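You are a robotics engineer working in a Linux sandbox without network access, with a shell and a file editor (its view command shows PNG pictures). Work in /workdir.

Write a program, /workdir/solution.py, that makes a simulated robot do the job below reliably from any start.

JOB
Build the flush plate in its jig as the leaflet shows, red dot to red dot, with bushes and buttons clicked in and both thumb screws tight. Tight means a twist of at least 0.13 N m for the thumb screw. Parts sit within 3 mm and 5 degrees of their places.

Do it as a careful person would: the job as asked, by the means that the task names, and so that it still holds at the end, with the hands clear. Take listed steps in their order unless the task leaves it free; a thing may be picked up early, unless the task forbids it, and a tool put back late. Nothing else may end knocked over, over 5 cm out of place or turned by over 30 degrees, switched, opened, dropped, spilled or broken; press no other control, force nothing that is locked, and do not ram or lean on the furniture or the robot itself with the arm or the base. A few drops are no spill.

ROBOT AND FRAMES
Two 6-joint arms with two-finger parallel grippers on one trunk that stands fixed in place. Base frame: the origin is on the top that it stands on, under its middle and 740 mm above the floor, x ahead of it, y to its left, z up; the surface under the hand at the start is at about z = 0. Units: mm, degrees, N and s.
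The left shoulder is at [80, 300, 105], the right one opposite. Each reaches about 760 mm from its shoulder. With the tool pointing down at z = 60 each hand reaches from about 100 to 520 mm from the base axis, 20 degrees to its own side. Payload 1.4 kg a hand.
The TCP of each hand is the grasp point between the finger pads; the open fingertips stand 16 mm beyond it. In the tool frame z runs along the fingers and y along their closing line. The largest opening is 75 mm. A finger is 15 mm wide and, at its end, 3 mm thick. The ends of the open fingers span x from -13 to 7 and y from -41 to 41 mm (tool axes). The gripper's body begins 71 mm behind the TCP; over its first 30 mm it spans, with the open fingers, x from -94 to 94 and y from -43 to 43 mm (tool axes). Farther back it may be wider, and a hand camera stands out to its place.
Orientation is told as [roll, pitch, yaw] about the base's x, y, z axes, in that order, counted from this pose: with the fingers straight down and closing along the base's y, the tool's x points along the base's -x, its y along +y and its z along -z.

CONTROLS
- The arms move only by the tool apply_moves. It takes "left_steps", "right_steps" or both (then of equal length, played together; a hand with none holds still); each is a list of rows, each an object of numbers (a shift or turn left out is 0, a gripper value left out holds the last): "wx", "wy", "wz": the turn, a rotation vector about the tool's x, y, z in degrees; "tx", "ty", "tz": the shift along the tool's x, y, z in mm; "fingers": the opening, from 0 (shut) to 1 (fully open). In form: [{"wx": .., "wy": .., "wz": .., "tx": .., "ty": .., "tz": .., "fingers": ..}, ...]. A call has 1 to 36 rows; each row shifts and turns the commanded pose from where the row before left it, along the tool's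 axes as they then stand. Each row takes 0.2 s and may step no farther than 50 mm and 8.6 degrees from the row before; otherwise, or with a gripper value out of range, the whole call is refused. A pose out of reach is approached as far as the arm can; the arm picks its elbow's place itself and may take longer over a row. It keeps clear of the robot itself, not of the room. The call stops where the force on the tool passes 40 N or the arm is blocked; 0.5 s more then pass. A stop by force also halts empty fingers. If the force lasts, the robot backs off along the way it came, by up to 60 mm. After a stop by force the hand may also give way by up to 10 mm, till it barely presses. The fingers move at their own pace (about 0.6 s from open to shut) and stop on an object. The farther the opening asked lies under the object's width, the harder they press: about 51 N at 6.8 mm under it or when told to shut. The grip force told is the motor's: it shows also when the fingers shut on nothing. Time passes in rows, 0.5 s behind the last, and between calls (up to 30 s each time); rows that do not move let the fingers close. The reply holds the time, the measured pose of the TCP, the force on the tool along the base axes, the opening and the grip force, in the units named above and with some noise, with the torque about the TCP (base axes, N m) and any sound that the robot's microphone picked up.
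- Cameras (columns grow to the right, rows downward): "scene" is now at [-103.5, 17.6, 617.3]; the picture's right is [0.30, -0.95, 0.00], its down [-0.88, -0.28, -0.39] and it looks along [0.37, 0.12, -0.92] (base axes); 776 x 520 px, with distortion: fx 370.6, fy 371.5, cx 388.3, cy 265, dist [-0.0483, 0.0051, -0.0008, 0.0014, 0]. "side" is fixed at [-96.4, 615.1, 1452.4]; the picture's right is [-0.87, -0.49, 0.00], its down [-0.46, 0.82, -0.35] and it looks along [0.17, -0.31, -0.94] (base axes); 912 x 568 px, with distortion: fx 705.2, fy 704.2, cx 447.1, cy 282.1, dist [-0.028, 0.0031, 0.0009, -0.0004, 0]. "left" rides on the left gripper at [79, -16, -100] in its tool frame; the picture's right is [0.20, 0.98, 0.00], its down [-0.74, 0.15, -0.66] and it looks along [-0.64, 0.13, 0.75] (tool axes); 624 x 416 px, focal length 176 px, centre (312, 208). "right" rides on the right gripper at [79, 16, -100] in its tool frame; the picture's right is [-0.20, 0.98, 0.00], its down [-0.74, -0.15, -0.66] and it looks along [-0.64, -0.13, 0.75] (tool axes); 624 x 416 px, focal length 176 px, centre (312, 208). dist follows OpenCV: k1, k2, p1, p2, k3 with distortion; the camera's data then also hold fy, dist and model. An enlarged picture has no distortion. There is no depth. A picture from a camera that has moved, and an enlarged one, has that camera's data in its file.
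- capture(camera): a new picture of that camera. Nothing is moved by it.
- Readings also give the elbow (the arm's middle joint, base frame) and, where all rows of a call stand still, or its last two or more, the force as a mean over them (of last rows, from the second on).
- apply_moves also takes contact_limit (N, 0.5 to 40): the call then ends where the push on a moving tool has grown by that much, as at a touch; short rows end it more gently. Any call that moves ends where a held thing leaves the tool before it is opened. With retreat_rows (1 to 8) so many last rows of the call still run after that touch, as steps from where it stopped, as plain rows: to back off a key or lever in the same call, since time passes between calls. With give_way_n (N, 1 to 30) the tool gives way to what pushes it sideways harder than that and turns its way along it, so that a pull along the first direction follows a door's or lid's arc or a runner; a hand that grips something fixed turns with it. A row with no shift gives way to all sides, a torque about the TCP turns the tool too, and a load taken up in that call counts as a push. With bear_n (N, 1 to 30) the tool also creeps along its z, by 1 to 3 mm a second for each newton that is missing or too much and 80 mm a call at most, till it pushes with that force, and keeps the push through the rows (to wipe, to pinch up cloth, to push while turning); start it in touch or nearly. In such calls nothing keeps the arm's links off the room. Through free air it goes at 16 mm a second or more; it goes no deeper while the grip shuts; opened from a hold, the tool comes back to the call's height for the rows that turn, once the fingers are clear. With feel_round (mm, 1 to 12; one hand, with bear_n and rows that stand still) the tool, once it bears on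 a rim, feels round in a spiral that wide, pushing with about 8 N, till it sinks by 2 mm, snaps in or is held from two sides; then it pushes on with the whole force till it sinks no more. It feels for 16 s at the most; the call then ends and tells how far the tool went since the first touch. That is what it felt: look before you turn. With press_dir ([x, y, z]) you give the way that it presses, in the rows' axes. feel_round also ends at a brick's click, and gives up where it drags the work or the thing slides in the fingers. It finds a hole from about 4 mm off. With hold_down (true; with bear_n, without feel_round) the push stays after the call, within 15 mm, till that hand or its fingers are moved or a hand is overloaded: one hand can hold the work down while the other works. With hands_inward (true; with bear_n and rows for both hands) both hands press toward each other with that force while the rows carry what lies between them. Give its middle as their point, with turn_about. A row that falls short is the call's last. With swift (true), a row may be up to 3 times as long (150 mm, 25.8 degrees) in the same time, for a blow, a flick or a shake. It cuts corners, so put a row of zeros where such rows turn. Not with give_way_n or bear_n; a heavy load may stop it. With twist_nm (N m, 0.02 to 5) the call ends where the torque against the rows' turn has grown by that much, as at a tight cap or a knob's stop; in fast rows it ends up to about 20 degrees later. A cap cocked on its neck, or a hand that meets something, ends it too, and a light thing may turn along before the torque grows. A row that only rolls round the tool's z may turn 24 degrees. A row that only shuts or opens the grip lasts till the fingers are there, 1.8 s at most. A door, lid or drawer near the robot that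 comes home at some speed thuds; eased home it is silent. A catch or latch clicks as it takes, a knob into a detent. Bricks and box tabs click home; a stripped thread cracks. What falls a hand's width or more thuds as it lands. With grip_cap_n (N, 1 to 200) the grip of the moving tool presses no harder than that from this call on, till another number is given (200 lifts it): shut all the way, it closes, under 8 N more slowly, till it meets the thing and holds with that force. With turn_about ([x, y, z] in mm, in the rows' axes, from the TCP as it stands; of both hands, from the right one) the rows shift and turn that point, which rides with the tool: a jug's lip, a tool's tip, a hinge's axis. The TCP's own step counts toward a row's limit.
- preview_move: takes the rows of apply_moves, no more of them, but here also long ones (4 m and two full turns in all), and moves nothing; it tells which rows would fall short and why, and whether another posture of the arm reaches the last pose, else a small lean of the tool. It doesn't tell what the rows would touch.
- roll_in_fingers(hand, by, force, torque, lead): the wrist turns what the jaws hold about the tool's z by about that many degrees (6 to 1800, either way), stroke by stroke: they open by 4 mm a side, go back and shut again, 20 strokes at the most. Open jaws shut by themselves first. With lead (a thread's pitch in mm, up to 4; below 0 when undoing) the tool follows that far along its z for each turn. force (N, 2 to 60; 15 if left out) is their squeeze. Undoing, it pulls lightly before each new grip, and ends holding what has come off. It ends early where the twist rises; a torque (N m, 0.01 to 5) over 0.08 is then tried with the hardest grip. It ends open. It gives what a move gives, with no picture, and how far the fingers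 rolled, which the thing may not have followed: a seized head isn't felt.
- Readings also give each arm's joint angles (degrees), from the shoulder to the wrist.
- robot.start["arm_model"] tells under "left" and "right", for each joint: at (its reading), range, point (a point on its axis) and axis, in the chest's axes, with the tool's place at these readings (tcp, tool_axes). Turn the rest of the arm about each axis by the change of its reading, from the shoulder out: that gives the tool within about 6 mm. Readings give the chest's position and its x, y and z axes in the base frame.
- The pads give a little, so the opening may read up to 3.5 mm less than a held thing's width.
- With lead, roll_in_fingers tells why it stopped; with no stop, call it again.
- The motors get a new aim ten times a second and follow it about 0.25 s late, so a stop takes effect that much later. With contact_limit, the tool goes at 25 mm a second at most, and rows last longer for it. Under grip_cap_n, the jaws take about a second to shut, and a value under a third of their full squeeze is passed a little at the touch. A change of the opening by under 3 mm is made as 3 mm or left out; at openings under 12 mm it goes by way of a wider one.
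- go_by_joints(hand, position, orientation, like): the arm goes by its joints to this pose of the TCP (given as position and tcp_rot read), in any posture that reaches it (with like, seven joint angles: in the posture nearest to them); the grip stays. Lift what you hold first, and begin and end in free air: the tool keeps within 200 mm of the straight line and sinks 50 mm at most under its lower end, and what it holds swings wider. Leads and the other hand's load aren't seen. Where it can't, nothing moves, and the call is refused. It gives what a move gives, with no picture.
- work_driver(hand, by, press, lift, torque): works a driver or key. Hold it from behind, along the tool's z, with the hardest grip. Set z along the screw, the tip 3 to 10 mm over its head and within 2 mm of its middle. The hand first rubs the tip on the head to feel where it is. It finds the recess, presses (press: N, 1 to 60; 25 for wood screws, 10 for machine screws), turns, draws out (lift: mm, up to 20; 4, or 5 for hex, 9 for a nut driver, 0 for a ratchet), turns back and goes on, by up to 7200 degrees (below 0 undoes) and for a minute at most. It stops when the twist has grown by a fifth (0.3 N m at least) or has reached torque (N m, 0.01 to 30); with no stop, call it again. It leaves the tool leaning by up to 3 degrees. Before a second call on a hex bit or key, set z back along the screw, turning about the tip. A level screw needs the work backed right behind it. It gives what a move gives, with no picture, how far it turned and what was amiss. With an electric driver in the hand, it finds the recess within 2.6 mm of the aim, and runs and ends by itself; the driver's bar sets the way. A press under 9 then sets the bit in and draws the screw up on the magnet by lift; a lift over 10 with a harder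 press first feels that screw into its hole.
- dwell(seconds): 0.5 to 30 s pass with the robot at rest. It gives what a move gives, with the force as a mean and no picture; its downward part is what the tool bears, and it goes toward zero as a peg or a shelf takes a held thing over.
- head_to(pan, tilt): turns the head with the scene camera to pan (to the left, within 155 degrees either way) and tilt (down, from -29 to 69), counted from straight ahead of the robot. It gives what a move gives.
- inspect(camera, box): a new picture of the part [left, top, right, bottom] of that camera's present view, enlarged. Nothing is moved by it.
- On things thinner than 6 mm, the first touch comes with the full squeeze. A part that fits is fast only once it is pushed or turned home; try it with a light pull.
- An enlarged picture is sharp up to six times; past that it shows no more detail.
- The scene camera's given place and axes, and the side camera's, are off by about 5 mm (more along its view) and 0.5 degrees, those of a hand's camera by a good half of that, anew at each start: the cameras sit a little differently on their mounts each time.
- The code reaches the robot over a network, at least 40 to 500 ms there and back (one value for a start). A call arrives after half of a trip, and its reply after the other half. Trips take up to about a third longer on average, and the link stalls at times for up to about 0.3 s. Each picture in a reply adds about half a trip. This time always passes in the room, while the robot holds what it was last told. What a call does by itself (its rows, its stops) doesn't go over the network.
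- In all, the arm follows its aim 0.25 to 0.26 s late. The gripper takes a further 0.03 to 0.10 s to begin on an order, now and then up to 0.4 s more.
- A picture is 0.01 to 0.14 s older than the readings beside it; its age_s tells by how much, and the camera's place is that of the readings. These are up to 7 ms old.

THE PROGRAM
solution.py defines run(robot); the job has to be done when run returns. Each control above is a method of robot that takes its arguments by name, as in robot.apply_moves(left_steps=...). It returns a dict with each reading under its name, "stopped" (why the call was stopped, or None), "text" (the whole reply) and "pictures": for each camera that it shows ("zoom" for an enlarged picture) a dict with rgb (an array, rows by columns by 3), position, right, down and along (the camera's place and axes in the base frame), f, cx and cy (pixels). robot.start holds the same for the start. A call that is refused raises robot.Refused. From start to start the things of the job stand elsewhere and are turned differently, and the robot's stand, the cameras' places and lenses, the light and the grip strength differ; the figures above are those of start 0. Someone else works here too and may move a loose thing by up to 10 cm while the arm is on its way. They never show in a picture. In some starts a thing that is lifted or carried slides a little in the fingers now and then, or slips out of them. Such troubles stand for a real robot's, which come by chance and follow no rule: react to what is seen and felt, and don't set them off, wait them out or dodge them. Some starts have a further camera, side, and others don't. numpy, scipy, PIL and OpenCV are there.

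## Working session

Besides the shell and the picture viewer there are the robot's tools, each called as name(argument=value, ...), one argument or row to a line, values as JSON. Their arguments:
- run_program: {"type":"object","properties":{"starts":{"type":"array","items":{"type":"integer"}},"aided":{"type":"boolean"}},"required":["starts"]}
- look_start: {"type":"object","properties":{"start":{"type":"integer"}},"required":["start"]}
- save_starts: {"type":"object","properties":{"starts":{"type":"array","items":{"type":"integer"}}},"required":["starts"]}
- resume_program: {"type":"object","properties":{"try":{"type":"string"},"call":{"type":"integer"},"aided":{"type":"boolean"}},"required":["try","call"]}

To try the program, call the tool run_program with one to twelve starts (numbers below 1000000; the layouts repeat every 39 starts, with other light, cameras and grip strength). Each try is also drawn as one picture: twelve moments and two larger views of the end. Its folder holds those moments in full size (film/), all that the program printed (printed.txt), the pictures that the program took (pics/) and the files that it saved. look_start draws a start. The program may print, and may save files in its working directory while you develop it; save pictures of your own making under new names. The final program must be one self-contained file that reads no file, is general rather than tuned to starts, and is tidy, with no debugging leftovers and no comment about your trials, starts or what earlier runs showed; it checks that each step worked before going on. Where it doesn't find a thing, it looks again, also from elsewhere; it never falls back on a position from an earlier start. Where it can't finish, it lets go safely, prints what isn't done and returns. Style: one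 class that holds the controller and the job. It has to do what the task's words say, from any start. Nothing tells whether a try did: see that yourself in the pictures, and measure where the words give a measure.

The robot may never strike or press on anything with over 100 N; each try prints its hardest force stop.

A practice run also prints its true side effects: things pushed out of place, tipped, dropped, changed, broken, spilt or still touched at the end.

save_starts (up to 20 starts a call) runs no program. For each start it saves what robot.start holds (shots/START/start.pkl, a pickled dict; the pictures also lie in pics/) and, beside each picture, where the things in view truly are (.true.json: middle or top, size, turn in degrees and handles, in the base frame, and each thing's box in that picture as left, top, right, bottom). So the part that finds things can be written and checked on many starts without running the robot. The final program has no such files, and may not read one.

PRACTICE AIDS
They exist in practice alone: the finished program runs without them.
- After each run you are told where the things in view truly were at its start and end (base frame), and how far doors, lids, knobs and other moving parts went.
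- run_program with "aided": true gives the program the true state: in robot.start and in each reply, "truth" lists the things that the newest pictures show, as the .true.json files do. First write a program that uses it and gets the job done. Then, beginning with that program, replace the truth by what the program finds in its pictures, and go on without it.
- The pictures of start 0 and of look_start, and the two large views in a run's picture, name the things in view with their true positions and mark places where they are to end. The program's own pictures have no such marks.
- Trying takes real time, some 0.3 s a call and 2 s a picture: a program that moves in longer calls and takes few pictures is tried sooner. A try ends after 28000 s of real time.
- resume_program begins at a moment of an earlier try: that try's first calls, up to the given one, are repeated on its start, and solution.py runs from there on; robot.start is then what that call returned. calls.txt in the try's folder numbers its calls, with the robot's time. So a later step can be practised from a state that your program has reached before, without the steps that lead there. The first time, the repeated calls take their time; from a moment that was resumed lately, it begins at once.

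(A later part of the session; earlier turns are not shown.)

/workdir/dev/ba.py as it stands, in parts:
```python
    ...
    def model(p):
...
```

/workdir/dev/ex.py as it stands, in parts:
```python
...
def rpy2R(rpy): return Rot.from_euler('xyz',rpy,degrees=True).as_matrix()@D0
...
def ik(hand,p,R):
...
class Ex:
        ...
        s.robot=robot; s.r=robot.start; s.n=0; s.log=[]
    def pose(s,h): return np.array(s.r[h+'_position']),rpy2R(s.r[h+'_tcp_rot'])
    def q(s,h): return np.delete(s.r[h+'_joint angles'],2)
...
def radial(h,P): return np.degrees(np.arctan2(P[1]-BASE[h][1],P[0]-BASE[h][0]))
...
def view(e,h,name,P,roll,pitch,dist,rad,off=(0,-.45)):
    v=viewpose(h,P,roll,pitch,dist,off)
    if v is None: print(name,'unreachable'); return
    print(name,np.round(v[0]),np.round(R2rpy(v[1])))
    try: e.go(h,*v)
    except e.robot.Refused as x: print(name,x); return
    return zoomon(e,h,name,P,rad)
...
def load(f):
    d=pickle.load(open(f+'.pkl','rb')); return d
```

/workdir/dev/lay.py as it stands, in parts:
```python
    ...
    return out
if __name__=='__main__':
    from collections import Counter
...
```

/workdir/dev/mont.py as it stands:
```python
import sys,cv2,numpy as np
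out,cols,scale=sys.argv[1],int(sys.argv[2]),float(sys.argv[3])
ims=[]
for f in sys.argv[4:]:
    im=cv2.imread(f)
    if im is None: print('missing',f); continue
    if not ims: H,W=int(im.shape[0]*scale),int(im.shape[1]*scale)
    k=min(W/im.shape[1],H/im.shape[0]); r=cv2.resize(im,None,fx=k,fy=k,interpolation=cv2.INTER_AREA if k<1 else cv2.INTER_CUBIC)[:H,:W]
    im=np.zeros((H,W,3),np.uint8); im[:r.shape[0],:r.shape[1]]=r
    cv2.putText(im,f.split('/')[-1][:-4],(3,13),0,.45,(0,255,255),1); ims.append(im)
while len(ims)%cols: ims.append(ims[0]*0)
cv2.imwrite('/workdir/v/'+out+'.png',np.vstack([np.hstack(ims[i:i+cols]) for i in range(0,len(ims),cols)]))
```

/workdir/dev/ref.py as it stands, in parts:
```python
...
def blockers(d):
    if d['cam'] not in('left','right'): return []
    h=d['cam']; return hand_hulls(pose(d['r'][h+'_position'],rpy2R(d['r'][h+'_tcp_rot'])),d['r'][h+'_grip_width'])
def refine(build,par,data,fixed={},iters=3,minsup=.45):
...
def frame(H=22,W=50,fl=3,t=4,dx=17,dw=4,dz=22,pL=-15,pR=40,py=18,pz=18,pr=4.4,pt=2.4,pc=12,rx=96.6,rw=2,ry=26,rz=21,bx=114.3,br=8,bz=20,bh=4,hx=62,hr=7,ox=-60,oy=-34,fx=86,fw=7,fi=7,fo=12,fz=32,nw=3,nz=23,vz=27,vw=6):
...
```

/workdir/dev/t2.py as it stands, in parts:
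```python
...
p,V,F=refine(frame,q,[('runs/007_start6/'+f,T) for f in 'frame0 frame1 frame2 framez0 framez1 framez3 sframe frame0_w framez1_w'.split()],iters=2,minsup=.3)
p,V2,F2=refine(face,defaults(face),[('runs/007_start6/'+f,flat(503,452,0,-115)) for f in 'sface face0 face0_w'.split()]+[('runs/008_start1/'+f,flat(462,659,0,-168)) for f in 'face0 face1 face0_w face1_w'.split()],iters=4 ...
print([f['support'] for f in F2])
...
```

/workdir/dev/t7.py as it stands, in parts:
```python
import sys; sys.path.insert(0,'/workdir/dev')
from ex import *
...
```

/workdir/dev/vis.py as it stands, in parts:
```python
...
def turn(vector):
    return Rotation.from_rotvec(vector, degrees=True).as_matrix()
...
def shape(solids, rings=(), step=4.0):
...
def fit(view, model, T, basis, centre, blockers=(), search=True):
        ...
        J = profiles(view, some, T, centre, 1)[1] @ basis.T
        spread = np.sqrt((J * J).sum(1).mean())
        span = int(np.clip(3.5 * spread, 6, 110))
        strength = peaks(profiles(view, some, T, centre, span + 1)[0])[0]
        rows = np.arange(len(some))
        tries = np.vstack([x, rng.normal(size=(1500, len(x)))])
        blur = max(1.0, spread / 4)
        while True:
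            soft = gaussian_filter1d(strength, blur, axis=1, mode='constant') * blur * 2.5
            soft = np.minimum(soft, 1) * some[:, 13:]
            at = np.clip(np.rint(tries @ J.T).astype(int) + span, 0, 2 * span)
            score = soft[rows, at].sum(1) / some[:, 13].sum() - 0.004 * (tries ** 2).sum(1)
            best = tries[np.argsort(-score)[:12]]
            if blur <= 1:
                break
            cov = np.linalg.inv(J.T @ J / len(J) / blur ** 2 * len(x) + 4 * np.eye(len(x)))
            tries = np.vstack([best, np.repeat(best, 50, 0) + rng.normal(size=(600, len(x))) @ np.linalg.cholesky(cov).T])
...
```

```bash
mkdir -p /workdir/src; cd /workdir/src; cat > a_head.py <<'E'
"""Builds the flush plate in its jig with a two-armed robot.

Every part has a solid model. The models are fitted to the edges in the
pictures, and one Kalman filter keeps the poses of the parts together with the
errors of the arms and the cameras. Grasps and paths are planned against a
height map of what has been found. Lengths are in mm, angles in degrees, and a
pose is a 4 x 4 matrix.
"""
from itertools import product
from types import SimpleNamespace

import cv2
import numpy as np
from numpy.linalg import cholesky, inv, norm
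from scipy.ndimage import gaussian_filter1d
from scipy.spatial import ConvexHull
from scipy.spatial.transform import Rotation

X, Y, Z = 0, 1, 2


# Poses

def about(axis, degrees):
    """The pose (or poses) turned about one axis."""
    angle = np.radians(np.asarray(degrees, float))
    i, j = (axis + 1) % 3, (axis + 2) % 3
    T = np.tile(np.eye(4), angle.shape + (1, 1))
    T[..., i, i] = T[..., j, j] = np.cos(angle)
    T[..., j, i], T[..., i, j] = np.sin(angle), -np.sin(angle)
    return T


def shift(x=0.0, y=0.0, z=0.0):
    """The pose (or poses) shifted without a turn."""
    offset = np.stack(np.broadcast_arrays(x, y, z), -1)
    T = np.tile(np.eye(4), offset.shape[:-1] + (1, 1))
    T[..., :3, 3] = offset
    return T


def pose(position, rotation):
    T = shift(*position)
    T[:3, :3] = rotation
    return T


def from_twist(twist):
    """The pose of a twist: a shift followed by a rotation vector."""
    return pose(twist[:3], Rotation.from_rotvec(twist[3:], degrees=True).as_matrix())


def to_twist(T):
    return np.r_[T[:3, 3], Rotation.from_matrix(T[:3, :3]).as_rotvec(degrees=True)]


def adjoint(T):
    """Carries a small twist from the frame T into the frame that T is given in."""
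    R = T[:3, :3]
    return np.block([[R, np.radians(np.cross(T[:3, 3], R.T).T)], [np.zeros((3, 3)), R]])


def carry(T, points):
    """The points (n x 3) under the pose or poses T."""
    return np.asarray(points, float) @ np.swapaxes(T[..., :3, :3], -1, -2) + T[..., None, :3, 3]


def from_segment(points, start, end):
    """Distances of points from the line segment between start and end."""
    line = end - start
    share = np.clip(((points - start) * line).sum(-1) / (line * line).sum(-1), 0, 1)
    return norm(points - start - share[..., None] * line, axis=-1)


# Solid models: unions of convex solids, each given by its corners

def box(x0, x1, y0, y1, z0, z1):
    return np.array(list(product((x0, x1), (y0, y1), (z0, z1))), float)


def lathe(profile, x=0.0, y=0.0, sides=24):
    """A round solid about a vertical axis, from (radius, height) pairs."""
    angle = np.arange(sides) * 2 * np.pi / sides
    ring = np.c_[np.cos(angle), np.sin(angle), 0 * angle] * 2 / (1 + np.cos(np.pi / sides))
    return np.vstack([radius * ring + (x, y, z) for radius, z in profile])


def capsule(start, end, radius):
    corners = np.array([c for c in product((-1, 0, 1), repeat=3) if any(c)])
    ball = radius * corners / norm(corners, axis=1)[:, None]
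    return np.vstack([ball + start, ball + end])


def planes_of(solid):
    planes = ConvexHull(solid).equations
    return planes[np.unique(np.round(planes, 3) + 0.0, axis=0, return_index=True)[1]]


def model_of(solids, rings=(), step=4.0):
    """Samples the edges of the solids and of level circles (x, y, z, radius).

    An edge sample holds its point, its direction, the normals of its two
    faces, whether it is sharp, and its weight.
    """
    rows = []
    for solid in solids:
        hull = ConvexHull(solid)
        for i, k in product(range(len(hull.neighbors)), range(3)):
            j = hull.neighbors[i, k]
            one, other = hull.equations[[i, j], :3]
            if j > i and one @ other < 0.9999:
                a, b = solid[np.delete(hull.simplices[i], k)]
                length = norm(b - a)
                count = max(1, round(length / step))
                tail = np.r_[(b - a) / length, one, other, one @ other < 0.85, min(1, length / step)]
                rows += [np.r_[a + (b - a) * (n + 0.5) / count, tail] for n in range(count)]
    edges = np.array(rows)
    hulls = [planes_of(solid) for solid in solids]
    for hull, (one, other) in product(hulls, ((6, 9), (9, 6))):
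        probe = edges[:, :3] + 0.2 * edges[:, one:one + 3] - 0.1 * edges[:, other:other + 3]
        edges = edges[(probe @ hull[:, :3].T + hull[:, 3]).max(1) > 0]
    rows = list(edges)
    for x, y, z, radius in rings:
        for a in np.linspace(0, 2 * np.pi, max(12, round(2 * np.pi * radius / step)), endpoint=False):
            c, s = np.cos(a), np.sin(a)
            rows.append(np.r_[x + radius * c, y + radius * s, z, -s, c, 0, 0, 0, 1, 0, 0, 1, 1, 1])
    corners = np.vstack(solids)
    middle = (corners.min(0) + corners.max(0)) / 2
    return SimpleNamespace(solids=solids, hulls=hulls, edges=np.array(rows), corners=corners,
                           middle=middle, radius=norm(corners - middle, axis=1).max())


def hidden(points, eye, hulls):
    """Which points lie behind one of the hulls, as seen from the eye."""
    result = np.zeros(len(points), bool)
    for hull in hulls:
        near = points @ hull[:, :3].T + hull[:, 3] + 0.15
        far = hull[:, :3] @ eye + hull[:, 3] + 0.15
        if (far < 0).all():
            continue
        with np.errstate(divide="ignore", invalid="ignore"):
            crossing = near / (near - far)
        enter = np.where((near > 0) & (far <= 0), crossing, 0).max(1)
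        leave = np.where((near <= 0) & (far > 0), crossing, 1).min(1)
        result |= (enter < leave) & ~((near > 0) & (far > 0)).any(1)
    return result


E
cat > b_robot.py <<'E'
# The robot

HANDS = ("left", "right")
OTHER = {"left": "right", "right": "left"}
SIDE = {"left": 1, "right": -1}
BASE = {hand: np.array([60.0, 300.0 * side, 105.0]) for hand, side in SIDE.items()}
DOWN = about(Y, 180)
TOOL = DOWN @ shift(44, 0, 166.2)
# Each joint: its place in the link before it, its axis, and its angle at zero.
JOINTS = (((0, 0, 0), Z, 0), ((20, 0, 0), Y, 0), ((0, 0, 264), Y, -90),
          ((245, 0, 60), Y, -90), ((0, 0, -74), X, 0), ((0, 0, 0), Z, 0))
LIMITS = np.array([(-146, 146), (-88, 118), (2, 175), (-88, 88), (-88, 88), (-118, 118)], float)
MAST = np.array([(0, 0, 0), (-155, 0, 600)], float)
FULL_OPENING = 75.0
FINGER_TIP = 16.0
PALM = box(-94, 12, -48, 48, -130, -68)
# Balls (x, y, z, radius) that enclose the open hand, its camera and the wrist.
HAND_BALLS = np.array([(5, 44, -5, 15), (5, -44, -5, 15), (-9, 46, -57, 29), (-9, -46, -57, 29),
                       (-66, 29, -76, 42), (-66, -29, -76, 42), (-10, 0, -95, 46),
                       (82, -17, -116, 26), (-48, 0, -168, 50)], float)


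def frames_of(hand, joints):
    """The poses of the six links and of the tool, for one posture or many."""
    T, frames = shift(*BASE[hand]), []
    for n, (place, axis, zero) in enumerate(JOINTS):
        T = T @ shift(*place) @ about(axis, joints[..., n] + zero)
        frames.append(T)
    return frames + [T @ TOOL]


def joints_for(hand, tool):
    """The elbow-up posture for a tool pose (or poses); NaN where it is too far."""
    wrist = tool @ inv(TOOL)
    x, y, z = np.moveaxis(wrist[..., :3, 3] - BASE[hand], -1, 0)
    swing = np.degrees(np.arctan2(y, x))
    R = about(Z, -swing) @ wrist
    pitch = np.arctan2(R[..., 0, 2], R[..., 2, 2])
    out, up = np.hypot(x, y) - 20 + 74 * np.sin(pitch), z + 74 * np.cos(pitch)
    span = np.hypot(out, up)
    cosine = (264 ** 2 + span ** 2 - 245 ** 2 - 60 ** 2) / (2 * 264 * span)
    lean = np.arctan2(out, up) - np.arccos(np.where(np.abs(cosine) < 1, cosine, np.nan))
    forearm = np.arctan2(264 * np.cos(lean) - up, out - 264 * np.sin(lean)) + np.arctan2(60, 245)
    rest = (lean, forearm - lean + np.pi / 2, pitch - forearm + np.pi / 2,
            -np.arcsin(np.clip(R[..., 1, 2], -1, 1)), np.arctan2(R[..., 1, 0], R[..., 1, 1]))
    return np.stack([swing, *np.degrees(rest)], -1)


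def finger_lines(side, opening):
    """A finger's corners, by section from the tip back, by back or front edge, by face."""
    sections = ((FINGER_TIP, -4, 0, 2), (0, -18, 0.5, 4.5), (-14, -32, 1.2, 7.5), (-68, -88, 3.5, 26))
    return np.array([[[(x, side * (opening / 2 + y), z) for y in (inner, outer)] for x in (back, 7)]
                     for z, back, inner, outer in sections], float)


def fingers_of(opening):
    return [finger_lines(side, opening).reshape(-1, 3) for side in (1, -1)]


def camera_housing(hand):
    return box(50, 108, -16 * SIDE[hand] - 22, -16 * SIDE[hand] + 22, -135, -85)


def finger_points(opening):
    """Points that cover the outlines of both fingers, closest together at the tips."""
    points = []
    for side, face in product((1, -1), (0, 0.5, 1)):
        lines = finger_lines(side, opening)
        outline = lines[:, :, 0] * (1 - face) + lines[:, :, 1] * face
        points.append(np.linspace(*outline[0], 5))
        first = 2 if face == 0.5 else 0
        for n in range(first, 3):
            points += list(np.linspace(outline[n], outline[n + 1], (7, 6, 14)[n])[1:])
    return np.vstack(points)


def body_points(hand):
    """Points that cover the edges of the palm and of the camera's housing."""
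    return model_of([PALM, camera_housing(hand)], step=14).edges[:, :3]


def balls_of(hand, frames):
    """The centres and radii of balls that enclose the hand, the forearm and the upper arm."""
    shoulder, elbow, wrist = (frame[..., None, :3, 3] for frame in frames[1:4])
    share = np.linspace(0, 1, 5)[:, None]
    centres = (carry(frames[6], HAND_BALLS[:, :3] * (1, SIDE[hand], 1)),
               wrist + share * (elbow - wrist), elbow + share[1:4] * (shoulder - elbow))
    return np.concatenate(centres, -2), np.r_[HAND_BALLS[:, 3], 45, 42, 42, 50, 55, 45, 40, 40]


def own_clearance(hand, frames, centres, radii):
    """How far the hand keeps from its own arm, and the whole arm from the mast."""
    n = len(HAND_BALLS)
    beyond = np.abs(centres[..., :n, :] - BASE[hand] * (1, 1, 0) + (13.5, 0, 0)) - (19, 65, 55)
    base = norm(np.maximum(beyond, 0), axis=-1) - 29.5
    upper_arm = from_segment(centres[..., :n, :], *(f[..., None, :3, 3] for f in frames[1:3])) - 36
    foot = from_segment(centres, np.array([0, 0, -20.0]), np.array([0, 0, 41.0])) - 51
    mast = np.minimum(from_segment(centres, *MAST) - 30, foot)
    return np.minimum((np.minimum(base, upper_arm) - radii[:n]).min(-1), (mast - radii).min(-1))


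E
cat > d_vision.py <<'E'
# Pictures

# Typical logarithms of red over green and of blue over green.
COLOURS = dict(table=(-0.3, -0.13), grey=(-0.01, -0.03), wood=(0.17, -0.38), orange=(0.68, -0.78),
               red=(1.1, 0.0), blue=(-0.55, 0.45), green=(-0.72, -0.52))


def chroma_of(rgb):
    level = np.log(cv2.GaussianBlur(rgb.astype(np.float32), (0, 0), 0.8) + 8)
    return level[..., ::2] - level[..., 1:2]


def colour_cast(rgb):
    """How a camera tints its pictures, judged by the table."""
    off = (chroma_of(rgb) - COLOURS["table"]).reshape(-1, 2)
    cast = np.zeros(2)
    for _ in range(3):
        near = off[norm(off - cast, axis=1) < 0.13]
        cast = np.median(near, axis=0) if len(near) > 2000 else cast
    return cast


def view_of(picture, camera, cast):
    """A picture with its lens, its given pose, its tones for edges and its colour classes."""
    u, _, vt = np.linalg.svd(np.c_[picture["right"], picture["down"], picture["along"]])
    rgb = picture["rgb"]
    mix = np.array([(0.3, 0.45, 0.25), (1.2, -1.2, 0), (0.5, 0.5, -1)], np.float32)
    hues = (np.array(list(COLOURS.values())) + cast).astype(np.float32)
    return SimpleNamespace(
        camera=camera, given=pose(picture["position"], u @ vt), size=np.array(rgb.shape[1::-1]),
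        focus=np.array([picture["f"], picture.get("fy", picture["f"])]),
        centre=np.array([picture["cx"], picture["cy"]]) - 0.5, radial=picture.get("dist", (0, 0))[:2],
        tone=cv2.GaussianBlur(rgb.astype(np.float32), (0, 0), 0.6) @ mix.T,
        classes=(chroma_of(rgb) @ hues.T - (hues * hues).sum(1) / 2).argmax(2))


def coloured(view, colour):
    return view.classes == list(COLOURS).index(colour)


def project(view, points):
    """Pixel coordinates of points in the base frame."""
    local = (points - view.eye[:3, 3]) @ view.eye[:3, :3]
    ray = np.clip(local[..., :2] / np.maximum(local[..., 2:], 1e-3), -20, 20)
    square = np.minimum((ray * ray).sum(-1, keepdims=True), 4)
    return view.centre + view.focus * ray * (1 + view.radial[0] * square + view.radial[1] * square ** 2)


def sample(image, pixels):
    pixels = pixels.astype(np.float32)
    return cv2.remap(np.asarray(image, np.float32), pixels[..., 0], pixels[..., 1], cv2.INTER_LINEAR)


def fill(image, points, value, margin=0):
    """Paints the convex hull of points (in pixels), widened by the margin."""
    outline = cv2.convexHull(np.round(points * 16).astype(np.int32))
    cv2.fillConvexPoly(image, outline, value, cv2.LINE_8, 4)
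    if margin:
        cv2.polylines(image, [outline], True, value, round(2 * margin), cv2.LINE_8, 4)


def level_grid(xs, ys, z):
    return np.stack(np.broadcast_arrays(xs[None], ys[:, None], z), -1).astype(float)


def visible_edges(view, model, T, blockers):
    edges = model.edges
    eye = (inv(T) @ view.eye)[:3, 3]
    one, other = (((eye - edges[:, :3]) * edges[:, n:n + 3]).sum(1) > 0 for n in (6, 9))
    pixels = project(view, carry(T, edges[:, :3]))
    inside = ((pixels > 5) & (pixels < view.size - 6)).all(1)
    edges = edges[((one != other) | (one & (edges[:, 12] > 0))) & inside]
    edges = edges[~hidden(edges[:, :3], eye, model.hulls)]
    return edges[~hidden(carry(T, edges[:, :3]), view.eye[:3, 3], blockers)]


def edge_slopes(view, edges, T):
    """Each edge's pixel, its normal there, and how far a twist of the model moves it."""
    points = carry(T, edges[:, :3])
    pixels = project(view, points)
    along = project(view, points + 0.1 * edges[:, 3:6] @ T[:3, :3].T) - pixels
    across = along[:, ::-1] * (1, -1) / (norm(along, axis=1)[:, None] + 1e-9)
    slope = 100 * ((project(view, points + 0.01 * T[:3, :3].T[:, None]) - pixels) * across).sum(2).T
    return pixels, across, np.c_[slope, np.radians(np.cross(edges[:, :3], slope))]


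def edge_peaks(view, pixels, across, span):
    """The strength (0 to 1) and exact offset of the picture's edges along each normal."""
    line = pixels[:, None] + np.arange(-span - 2, span + 3)[:, None] * across[:, None]
    line = np.clip(line, 1.5, view.size - 2.5)
    strips = [sample(view.tone, line + n * across[:, None, ::-1] * (1, -1)) for n in (-1.5, 0, 1.5)]
    tone = sum(strips) / 3
    aslant = norm(strips[2] - strips[0], axis=2)[:, 1:-1] / 3
    step = np.maximum(norm(tone[:, 2:] - tone[:, :-2], axis=2) / 2 - 0.7 * aslant, 0)
    before, here, after = step[:, :-2], step[:, 1:-1], step[:, 2:]
    peak = (here > before) & (here >= after)
    offset = np.where(peak, (before - after) / np.minimum(2 * (before + after) - 4 * here, -1e-9), 0)
    contrast = (here / (tone[:, 2:-2, 0] + 12)) ** 2
    return peak * contrast / (contrast + 0.025 ** 2), np.arange(-span, span + 1) + offset


def search_edges(view, edges, T, basis, reach):
    """Tries random twists, ever finer, for the one that puts most edges on the picture's."""
    random = np.random.default_rng(0)
    edges = edges[random.permutation(len(edges))[:400]]
    pixels, across, slopes = edge_slopes(view, edges, T)
    slopes = slopes @ basis.T
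    bounds = np.eye(6) + (basis / reach) @ (basis / reach).T
    scatter = cholesky(inv(bounds))
    spread = np.sqrt(((slopes @ scatter) ** 2).sum(1).mean())
    span, blur = int(np.clip(3.5 * spread, 6, 110)), max(1.0, spread / 4)
    strength = edge_peaks(view, pixels, across, span)[0]
    weight = edges[:, 13] / edges[:, 13].sum()
    tries = np.vstack([np.zeros(6), random.normal(size=(1500, 6)) @ scatter.T])
    while True:
        soft = np.minimum(gaussian_filter1d(strength, blur, mode="constant") * blur * 2.5, 1)
        at = np.clip(np.rint(tries @ slopes.T).astype(int) + span, 0, 2 * span)
        score = soft[np.arange(len(edges)), at] @ weight - 0.004 * (tries @ bounds * tries).sum(1)
        best = tries[np.argsort(-score)[:12]]
        if blur <= 1:
            return best[0]
        scatter = cholesky(inv(slopes.T @ slopes * 6 / len(slopes) / blur ** 2 + 4 * bounds))
        tries = np.vstack([best, np.repeat(best, 50, 0) + random.normal(size=(600, 6)) @ scatter.T])
        blur = max(1.0, blur * 0.75)


def fit_edges(view, model, start, doubt, blockers, reach):
    """Fits a model to a picture, from a pose whose twist has the covariance doubt.

    The twist found (x) and its covariance are in units of the rows of basis;
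    support is the share of the visible edges that the picture bears out.
    """
    basis = cholesky(doubt).T
    fit = SimpleNamespace(T=start, basis=basis, x=np.zeros(6), covariance=np.eye(6), support=0.0, seen=0.0)
    edges = visible_edges(view, model, start, blockers)
    if len(edges) < 12:
        return fit
    swivel = min(np.degrees(reach / model.radius), 12)
    x = search_edges(view, edges, start, basis, np.repeat([reach, swivel], 3))
    edges = visible_edges(view, model, start @ from_twist(x @ basis), blockers)
    if len(edges) < 12:
        return fit
    for width in (3.0, 2.0, 1.4, 1.0):
        pixels, across, slopes = edge_slopes(view, edges, start @ from_twist(x @ basis))
        slopes = slopes @ basis.T
        strength, offsets = edge_peaks(view, pixels, across, 7)
        change = np.zeros(6)
        for _ in range(4):
            likely = strength * np.exp(-0.5 * ((offsets - (slopes @ change)[:, None]) / width) ** 2)
            miss = offsets[np.arange(len(edges)), likely.argmax(1)]
            weight = likely.max(1) * edges[:, 13]
            gain = slopes.T * weight * min(1, 60 / len(edges)) / (0.6 * width) ** 2
            information = gain @ slopes + np.eye(6)
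            change = np.linalg.solve(information, gain @ miss - x)
        x = x + change
    fit.T, fit.x, fit.covariance = start @ from_twist(x @ basis), x, inv(information)
    fit.support = weight.sum() / edges[:, 13].sum()
    fit.seen = edges[:, 13].sum() / visible_edges(view, model, fit.T, ())[:, 13].sum()
    return fit


def match_outline(view, evidence, model, rests, around, reach):
    """Slides the model's outline over the evidence (+1 for, -1 against), seen from above.

    Each rest is a pose at the origin; the best shift of each is given with its
    score (1 at most), best first.
    """
    cell = max(0.7, model.radius / 36)
    half, slide = int(1.7 * model.radius / cell) + 6, int(reach / cell) + 1
    steps = np.arange(-half - slide, half + slide + 1) * cell
    patch = sample(evidence, project(view, level_grid(around[0] + steps, around[1] + steps, around[2])))
    ray = view.eye[:3, 3] - around
    rim = cv2.getStructuringElement(cv2.MORPH_ELLIPSE, (9, 9))
    found = []
    for rest in rests:
        inside = np.zeros((2 * half + 1,) * 2, np.uint8)
        for solid in model.solids:
            corners = carry(rest, solid)
            fill(inside, (corners[:, :2] - np.outer(corners[:, 2] - around[2], ray[:2] / ray[2])) / cell + half, 1)
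        outside = cv2.dilate(inside, rim) - inside
        template = (inside / inside.sum() - outside / outside.sum()) / 2
        _, score, _, at = cv2.minMaxLoc(cv2.matchTemplate(patch, template.astype(np.float32), cv2.TM_CCORR))
        found.append((score, shift(*(around[:2] + (np.array(at) - slide) * cell)) @ rest))
    return sorted(found, key=lambda entry: -entry[0])


E
cat > /workdir/dev/t8.py <<'E'
import sys; sys.path.insert(0,'/workdir/dev')
import ex, pickle, glob
exec(''.join(open('/workdir/src/'+f).read() for f in('a_head.py','b_robot.py','d_vision.py')))
from scipy.spatial import cKDTree
np.set_printoptions(precision=2,suppress=True,linewidth=160)
q=np.array([20,30,80,50,10,40.]); T=frames_of('left',q)[6]; print(joints_for('left',T), ex.ik('left',T[:3,3],T[:3,:3]))
def V(f):
    d=ex.load(f); v=view_of(d['pic'],d['cam'],np.zeros(2)); v.eye=v.given; v.rgb=d['pic']['rgb']; h=d['cam']
    v.tool=pose(d['r'][h+'_position'],ex.rpy2R(d['r'][h+'_tcp_rot'])); v.w=d['r'][h+'_grip_width']
    v.block=[planes_of(carry(v.tool,s))-[0,0,0,3] for s in fingers_of(v.w)]
    return v
def draw(v,m,T,blk=()):
    im=v.rgb[:,:,::-1].copy(); e=visible_edges(v,m,T,blk)
    for u in project(v,carry(T,e[:,:3])): cv2.circle(im,tuple(np.round(u*16).astype(int)),20,(0,0,255) if im[...,2].mean()<0 else (255,0,255),-1,cv2.LINE_AA,4)
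    return im
def refine(build,par,views,Ts,sig,iters=4):
    keys=list(par); par=dict(par)
    for it in range(iters):
        M=build(**par); Ms=[build(**{**par,k:par[k]+.02}) for k in keys]
        trees=[cKDTree(np.c_[m.edges[:,:3],3*np.abs(m.edges[:,3:6])]) for m in Ms]
        A=np.eye(len(keys))*4.; b=np.zeros(len(keys)); sup=[]
        for i,v in enumerate(views):
            f=fit_edges(v,M,Ts[i],np.diag(np.array(sig,float)**2),v.block,4 if it==0 else 1); Ts[i]=f.T; sup.append(f.support)
            if f.support<.3: continue
            e=visible_edges(v,M,f.T,v.block); px,ac,J=edge_slopes(v,e,f.T); st,off=edge_peaks(v,px,ac,10)
            l=st*np.exp(-.5*(off/(4 if it<2 else 2))**2); miss=off[np.arange(len(e)),l.argmax(1)]; w=l.max(1)*e[:,13]
            Jp=[]
            for m,t in zip(Ms,trees):
                dd,j=t.query(np.c_[e[:,:3],3*np.abs(e[:,3:6])]); dP=m.edges[j,:3]-e[:,:3]; dP[norm(dP,axis=1)>.1]=0
                Jp.append((dP*J[:,:3]).sum(1)/.02)
            Jp=np.array(Jp).T; Hc=(J.T*w)@J+np.eye(6)*.3; Xx=(Jp.T*w)@J@inv(Hc)
            A+=(Jp.T*w)@Jp-Xx@((J.T*w)@Jp); b+=(Jp.T*w)@miss-Xx@((J.T*w)@miss)
        dx=np.linalg.solve(A,b); par={k:par[k]+x for k,x in zip(keys,dx)}
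    print(np.array(sup),{k:round(float(x),2) for k,x in par.items()})
    return [draw(v,M,T,v.block) for v,T in zip(views,Ts)]
def start(v,m,colour,rests):
    mid=v.size/2; d=v.eye[:3,:3]@np.r_[(mid-v.centre)/v.focus,1]; p=v.eye[:3,3]+d*(8-v.eye[2,3])/d[2]
    rs=[about(Z,a)@r for r in rests for a in range(0,360,10)]; rs=[shift(*-carry(r,[m.middle])[0,:2])@r for r in rs]
    found=match_outline(v,coloured(v,colour)*2.-1,m,rs,p,25)
    fits=[fit_edges(v,m,T,np.diag(np.array([4,4,4,4,4,8.])**2),v.block,3) for s,T in found[:4]]
    print(np.array([s for s,T in found[:4]]),np.array([f.support for f in fits]))
    return max(fits,key=lambda f:f.support).T
def D(fn):
    import inspect; return {k:v.default for k,v in inspect.signature(fn).parameters.items()}
def bush(H=12,c=5,b=3.5,bz=10.5): return model_of([lathe([(9,0),(9,H)]),lathe([(6.2,-6),(6.2,0)])],[(0,0,H,c),(0,0,bz,b)],1.5)
def rod(H=9,r=3,L=26,t=4,rt=1.2): return model_of([lathe([(7,0),(7,H)]),lathe([(rt,-L),(r,t-L),(r,0)])],step=1.5)
def screw(H=12,r=3,L=18,t=2,rt=1.5): return model_of([lathe([(11,0),(11,H)]),lathe([(rt,-L),(r,t-L),(r,0)])],step=1.5)
def rocker(a=4,w=6,h=4.5,r=2.5,s=12,pz=0): return model_of([box(a-38,a,-w,w,-h,h),carry(shift(z=pz)@about(X,90),lathe([(r,-s),(r,s)],sides=16))],step=1.5)
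def button(w=29.5,H=16,z0=0): return model_of([box(-37.5,37.5,-w,w,z0,H)],step=2)
if __name__=='__main__':
    ims=[]; R='runs/008_start1/'
    for fn,col,rest,files in[(bush,'grey',shift(z=6),[R+'bush0',R+'bush1']),(rod,'green',shift(z=6)@about(Y,81),[R+'rod0',R+'rod1']),(screw,'grey',shift(z=11)@about(Y,90),[R+'screw0',R+'screw1',R+'screw2']),(rocker,'orange',shift(z=4.5),[R+f'rocker{i}' for i in range(4)]),(button,'grey',shift(),[R+'button0',R+'button1'])]:
        vs=[V(f) for f in files]; ims+=refine(fn,D(fn),vs,[start(v,fn(),col,[rest]) for v in vs],[4,4,4,3,3,3])
    for i,im in enumerate(ims): cv2.imwrite(f'/workdir/v/f{i:02d}.png',im)
E
cd /workdir; rm -f v/f*.png; time python3 dev/t8.py; python3 dev/mont.py m0 4 .7 v/f*.png
```

```text
[20. 30. 80. 50. 10. 40.] [-20.  30.  80.  50. 100.  40.]
[0.86 0.86 0.86 0.86] [0.82 0.82 0.82 0.82]
[0.92 0.92 0.92 0.92] [0.64 0.64 0.64 0.64]
[0.86 0.87] {'H': 9.46, 'c': 5.06, 'b': 3.51, 'bz': 8.83}
[0.81 0.76 0.52 0.47] [0.82 0.82 0.82 0.25]
[0.74 0.73 0.45 0.45] [0.83 0.83 0.17 0.83]
[0.85 0.91] {'H': 8.92, 'r': 3.03, 'L': 26.02, 't': 2.74, 'rt': 1.42}
[0.69 0.68 0.58 0.57] [0.56 0.56 0.55 0.36]
[0.6  0.6  0.58 0.52] [0.53 0.56 0.55 0.15]
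[0.59 0.58 0.53 0.51] [0.57 0.6  0.58 0.24]
[0.6  0.59 0.58] {'H': 12.12, 'r': 2.99, 'L': 18.23, 't': 1.61, 'rt': 0.58}
[0.77 0.71 0.68 0.65] [0.68 0.68 0.63 0.63]
[0.75 0.69 0.67 0.63] [0.78 0.78 0.69 0.69]
[0.8  0.72 0.67 0.64] [0.7  0.7  0.66 0.66]
[0.79 0.75 0.73 0.73] [0.53 0.72 0.56 0.57]
[0.69 0.77 0.76 0.73] {'a': 4.68, 'w': 5.99, 'h': 4.34, 'r': 2.18, 's': 12.16, 'pz': 0.05}
[0.84 0.84 0.83 0.83] [0.82 0.82 0.82 0.82]
[0.84 0.84 0.84 0.84] [0.92 0.92 0.92 0.92]
[0.84 0.92] {'w': 29.4, 'H': 16.11, 'z0': -0.12}
real	0m3.236s
user	0m5.846s
sys	0m0.144s
```

View /workdir/v/m0.png

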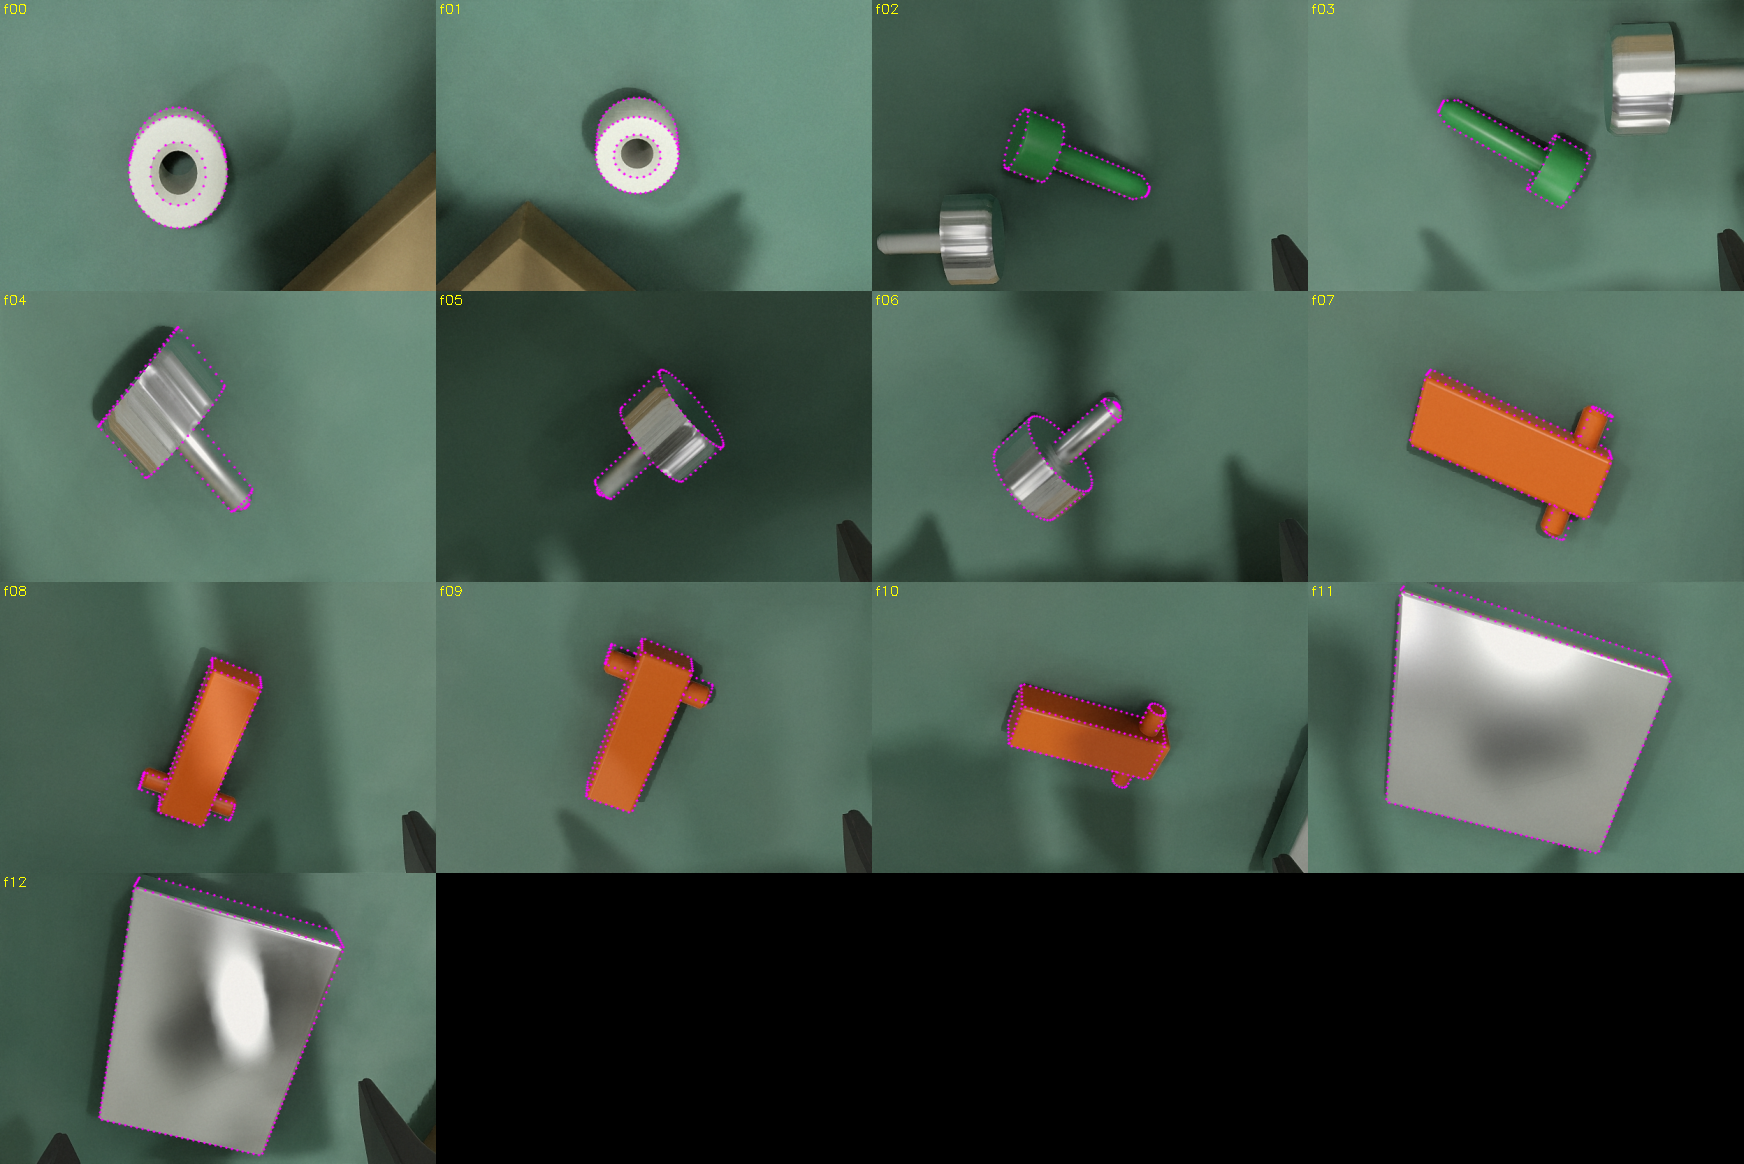

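```bash
cd /workdir; cat > dev/t9.py <<'E'
from t8 import *
def fing(w,b0=-4,t0=2,b1=-18,i1=.5,t1=4.5,b2=-32,i2=1.2,t2=7.5,x1=7,x2=7,z=16,i0=0):
    sec=((z,b0,7,i0,t0),(0,b1,x1,i1,t1),(-14,b2,x2,i2,t2))
    return model_of([np.array([(x,s*(w/2+y),zz) for zz,back,fr,i,o in sec for x in(back,fr) for y in(i,o)],float) for s in(1,-1)],step=1.5)
ims=[]
for s in (0,2,8,9,22,26,33,37):
  for h in HANDS:
    out=[]
    for g in ('10','05','00'):
        v=V(f'runs/010_start{s}/g{h}{g}'); m=fing(v.w); m.edges=m.edges[m.edges[:,2]>-13.5]
        f=fit_edges(v,m,v.tool,np.diag(np.array([3,3,3,.4,.4,.4])**2),(),6); out.append(f'{v.w:5.1f} {f.support:.2f} {to_twist(inv(v.tool)@f.T)}')
        if s in(0,9) : ims.append(draw(v,m,f.T))
    print(s,h,(inv(v.tool)@v.eye)[:3,3],*out)
for i,im in enumerate(ims): cv2.imwrite(f'/workdir/v/f{i:02d}.png',im)
E
rm -f v/f*.png; cd /workdir && PYTHONPATH=dev python3 dev/t9.py; python3 dev/mont.py m0 3 1 v/f0[0-5].png
```

```text
missing v/f0[0-5].pngTraceback (most recent call last):
  File "/workdir/dev/t9.py", line 1, in <module>
    from t8 import *
  File "/workdir/dev/t8.py", line 2, in <module>
    import ex, pickle, glob
  File "/workdir/dev/ex.py", line 1, in <module>
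    import numpy as np, cv2, pickle, time
ModuleNotFoundError: No module named 'cv2'
[ WARN:0@0.005] global loadsave.cpp:275 findDecoder imread_('v/f0[0-5].png'): can't open/read file: check file path/integrity
Traceback (most recent call last):
  File "/workdir/dev/mont.py", line 12, in <module>
    cv2.imwrite('/workdir/v/'+out+'.png',np.vstack([np.hstack(ims[i:i+cols]) for i in range(0,len(ims),cols)]))
                                         ~~~~~~~~~^^^^^^^^^^^^^^^^^^^^^^^^^^^^^^^^^^^^^^^^^^^^^^^^^^^^^^^^^^^^
ValueError: need at least one array to concatenate
```

View /workdir/v/m0.png

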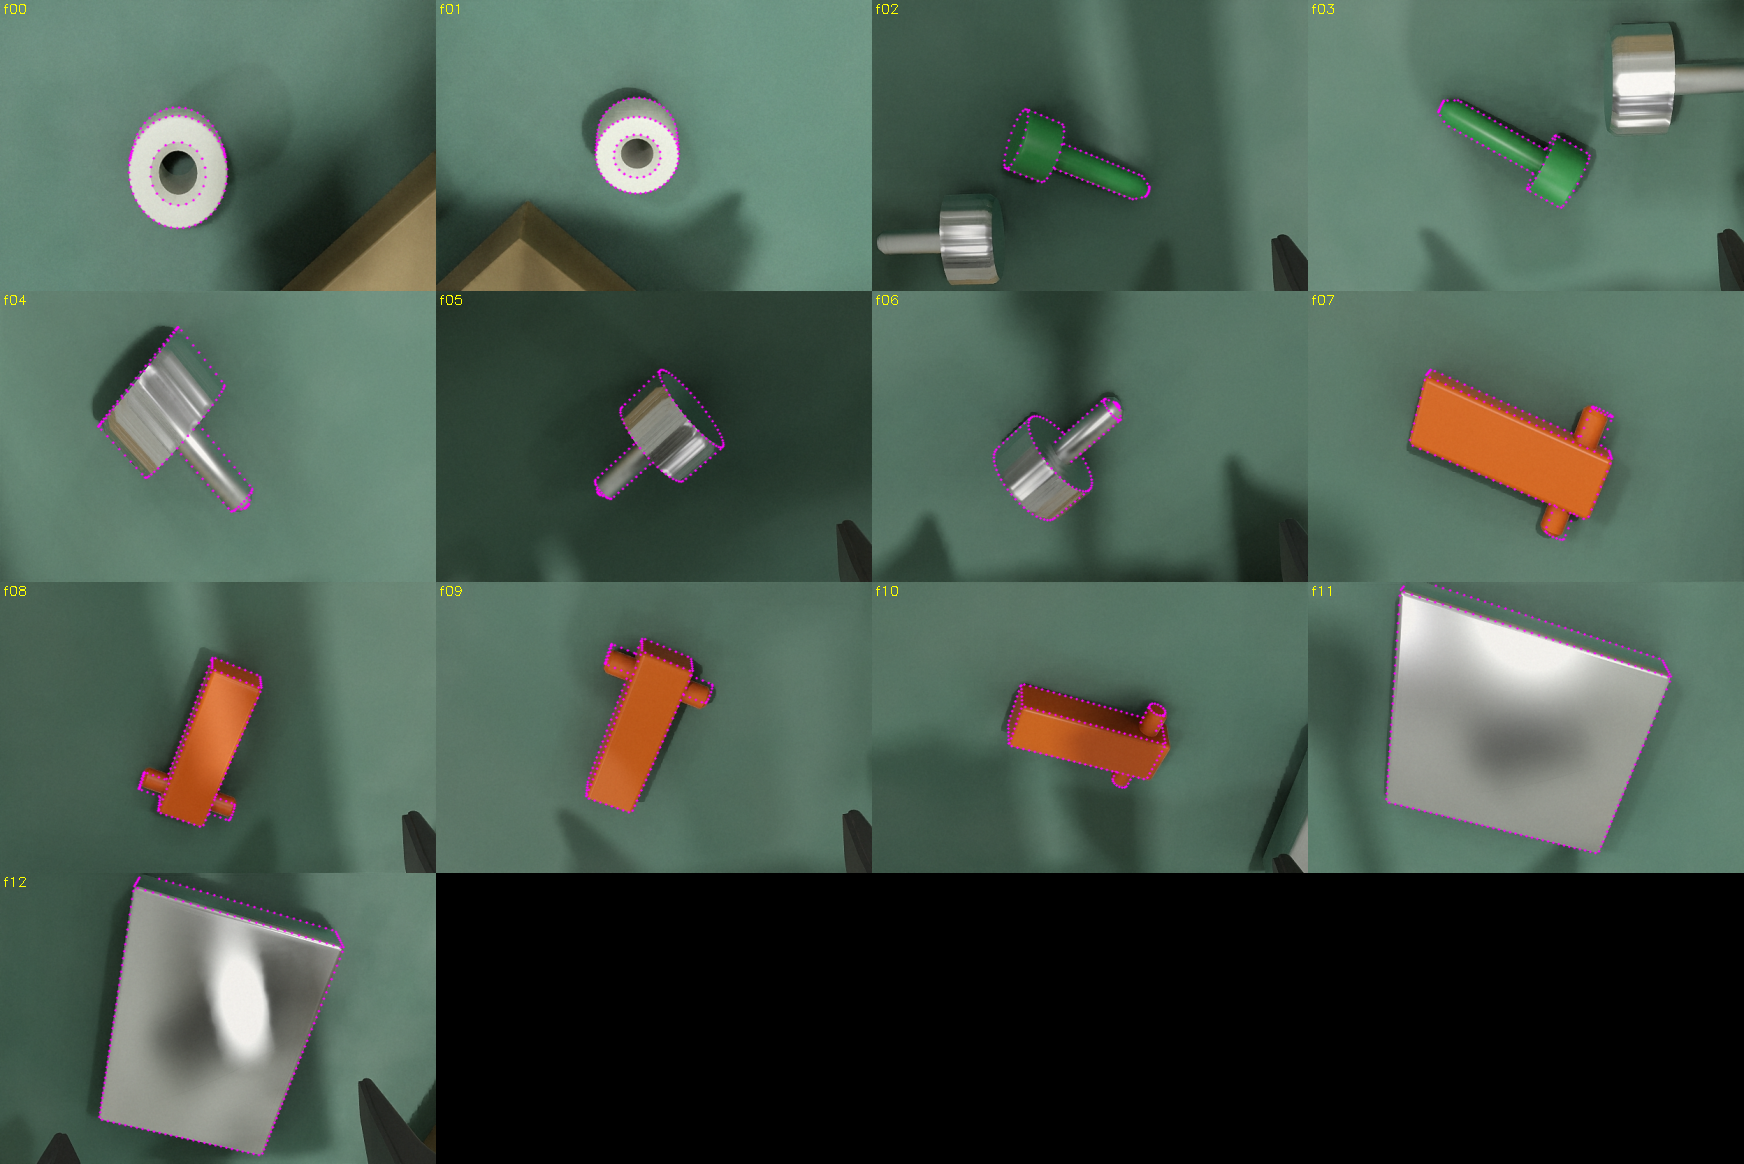

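```bash
cd /workdir && python3 dev/t9.py && python3 dev/mont.py m0 3 1 v/f0[0-5].png
```

```text
[20. 30. 80. 50. 10. 40.] [-20.  30.  80.  50. 100.  40.]
0 left [ 77.16 -17.17 -99.75]  75.0 0.66 [ 4.91  1.93 -0.75 -0.08 -0.18  0.7 ]  37.9 0.70 [ 4.51  1.48  0.21 -0.34  0.06 -1.31]   0.0 0.51 [ 1.93  2.28 -0.07  0.16  0.01 -0.06]
0 right [  78.4    16.31 -101.09]  75.0 0.64 [-3.02 -0.31  0.18  0.22 -0.22 -0.56]  37.9 0.73 [-3.17  0.31  1.04  0.23  0.11  0.99]   0.0 0.56 [-3.52 -0.04 -3.2  -0.05 -0.   -0.1 ]
2 left [  77.11  -17.45 -100.57]  75.0 0.73 [-4.25 -0.28 -0.76 -0.82  0.01 -1.26]  37.9 0.69 [-4.31  0.15  0.59 -0.54  0.15 -0.99]   0.0 0.55 [-4.11  0.19 -7.   -0.3  -0.1  -0.27]
2 right [  78.25   16.48 -101.53]  75.0 0.64 [ 3.66  1.41 -0.08 -0.02  0.24 -0.82]  37.9 0.69 [3.36 2.49 0.65 0.11 0.38 1.07]   0.0 0.57 [ 0.64  1.83 -0.26 -0.17  0.2  -0.29]
8 left [  79.33  -15.6  -101.57]  74.9 0.61 [ 0.02  3.53 -3.35 -0.27 -0.39  0.24]  38.1 0.70 [-0.46  2.96 -1.08 -0.27 -0.12 -1.15]   0.0 0.53 [-2.27  3.22 -3.35  0.13 -0.02  0.26]
8 right [  77.64   16.94 -100.68]  74.9 0.65 [-0.44  0.29 -2.2  -0.16 -0.2  -0.73]  38.1 0.71 [-1.27  0.84 -0.33 -0.09  0.08  1.02]   0.0 0.59 [-2.3   0.46 -3.82 -0.24  0.01 -0.09]
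9 left [  77.65  -15.01 -100.24]  75.1 0.67 [-2.99  4.13  0.51 -0.17 -0.22  1.03]  38.1 0.71 [-3.65  3.64  2.17 -0.34  0.01 -0.94]   0.0 0.51 [-3.43  3.8  -3.32  0.14 -0.    0.04]
9 right [  77.56   15.71 -100.77]  75.1 0.66 [-3.31  1.25 -4.47  0.47  0.04 -0.92]  38.1 0.72 [-3.97  1.81 -3.72  0.43  0.29  1.14]   0.0 0.63 [-6.37  1.13 -4.8   0.13  0.06  0.17]
22 left [  78.76  -17.88 -101.04]  75.1 0.69 [ 1.88 -0.83  1.2  -0.19 -0.06  1.15]  38.0 0.73 [ 1.06 -1.75  2.74 -0.44  0.24 -1.05]   0.0 0.63 [ 0.76 -1.11 -1.69 -0.16  0.19 -0.24]
22 right [  78.61   16.49 -101.24]  75.1 0.69 [-1.58  2.    0.04  0.49  0.02 -1.06]  38.0 0.61 [-1.71  1.92  0.3  -0.17  0.32 -0.54]   0.0 0.55 [-3.45  1.86 -1.52  0.1   0.06 -0.06]
26 left [  78.62  -17.96 -100.71]  74.7 0.73 [-0.01 -3.48  2.43 -0.8   0.22 -1.26]  37.8 0.68 [-0.54 -2.95  4.03 -0.32  0.34 -0.91]   0.0 0.45 [-0.06 -2.88 -3.1  -0.33 -0.05 -0.16]
26 right [  77.96   16.68 -101.23]  75.0 0.64 [-0.9   1.32  1.02  0.14 -0.17 -0.77]  38.1 0.72 [-1.66  1.79  2.83  0.29  0.23  0.9 ]   0.0 0.55 [-1.97  1.41 -2.09 -0.09  0.09  0.6 ]
33 left [ 77.26 -17.   -99.84]  75.0 0.62 [-3.73  0.55  0.67 -0.26 -0.16  0.31]  38.0 0.71 [-4.37 -0.1   2.02 -0.31  0.16 -1.  ]   0.0 0.49 [-3.8  -0.05 -3.91  0.09  0.09  0.25]
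33 right [  78.03   16.06 -101.18]  75.0 0.69 [ 4.23 -1.18 -2.11 -0.1  -0.19 -0.87]  38.0 0.74 [ 3.6  -0.42 -0.73  0.28 -0.1   1.15]   0.0 0.62 [ 1.45 -1.   -2.15 -0.11  0.04  0.13]
37 left [ 76.76 -15.49 -99.91]  75.0 0.64 [ 1.28  2.17 -0.41 -0.22 -0.22  0.79]  38.0 0.70 [ 0.44  1.37  1.26 -0.42  0.18 -1.01]   0.0 0.48 [-1.04  2.24 -1.79 -0.07  0.04 -0.11]
37 right [  77.95   15.58 -100.75]  75.0 0.65 [-2.06 -1.92 -1.4   0.2  -0.14 -0.54]  38.0 0.74 [-2.56 -1.47  0.51  0.43  0.21  1.03]   0.0 0.53 [-3.85 -1.91 -2.36  0.08  0.05 -0.18]
```

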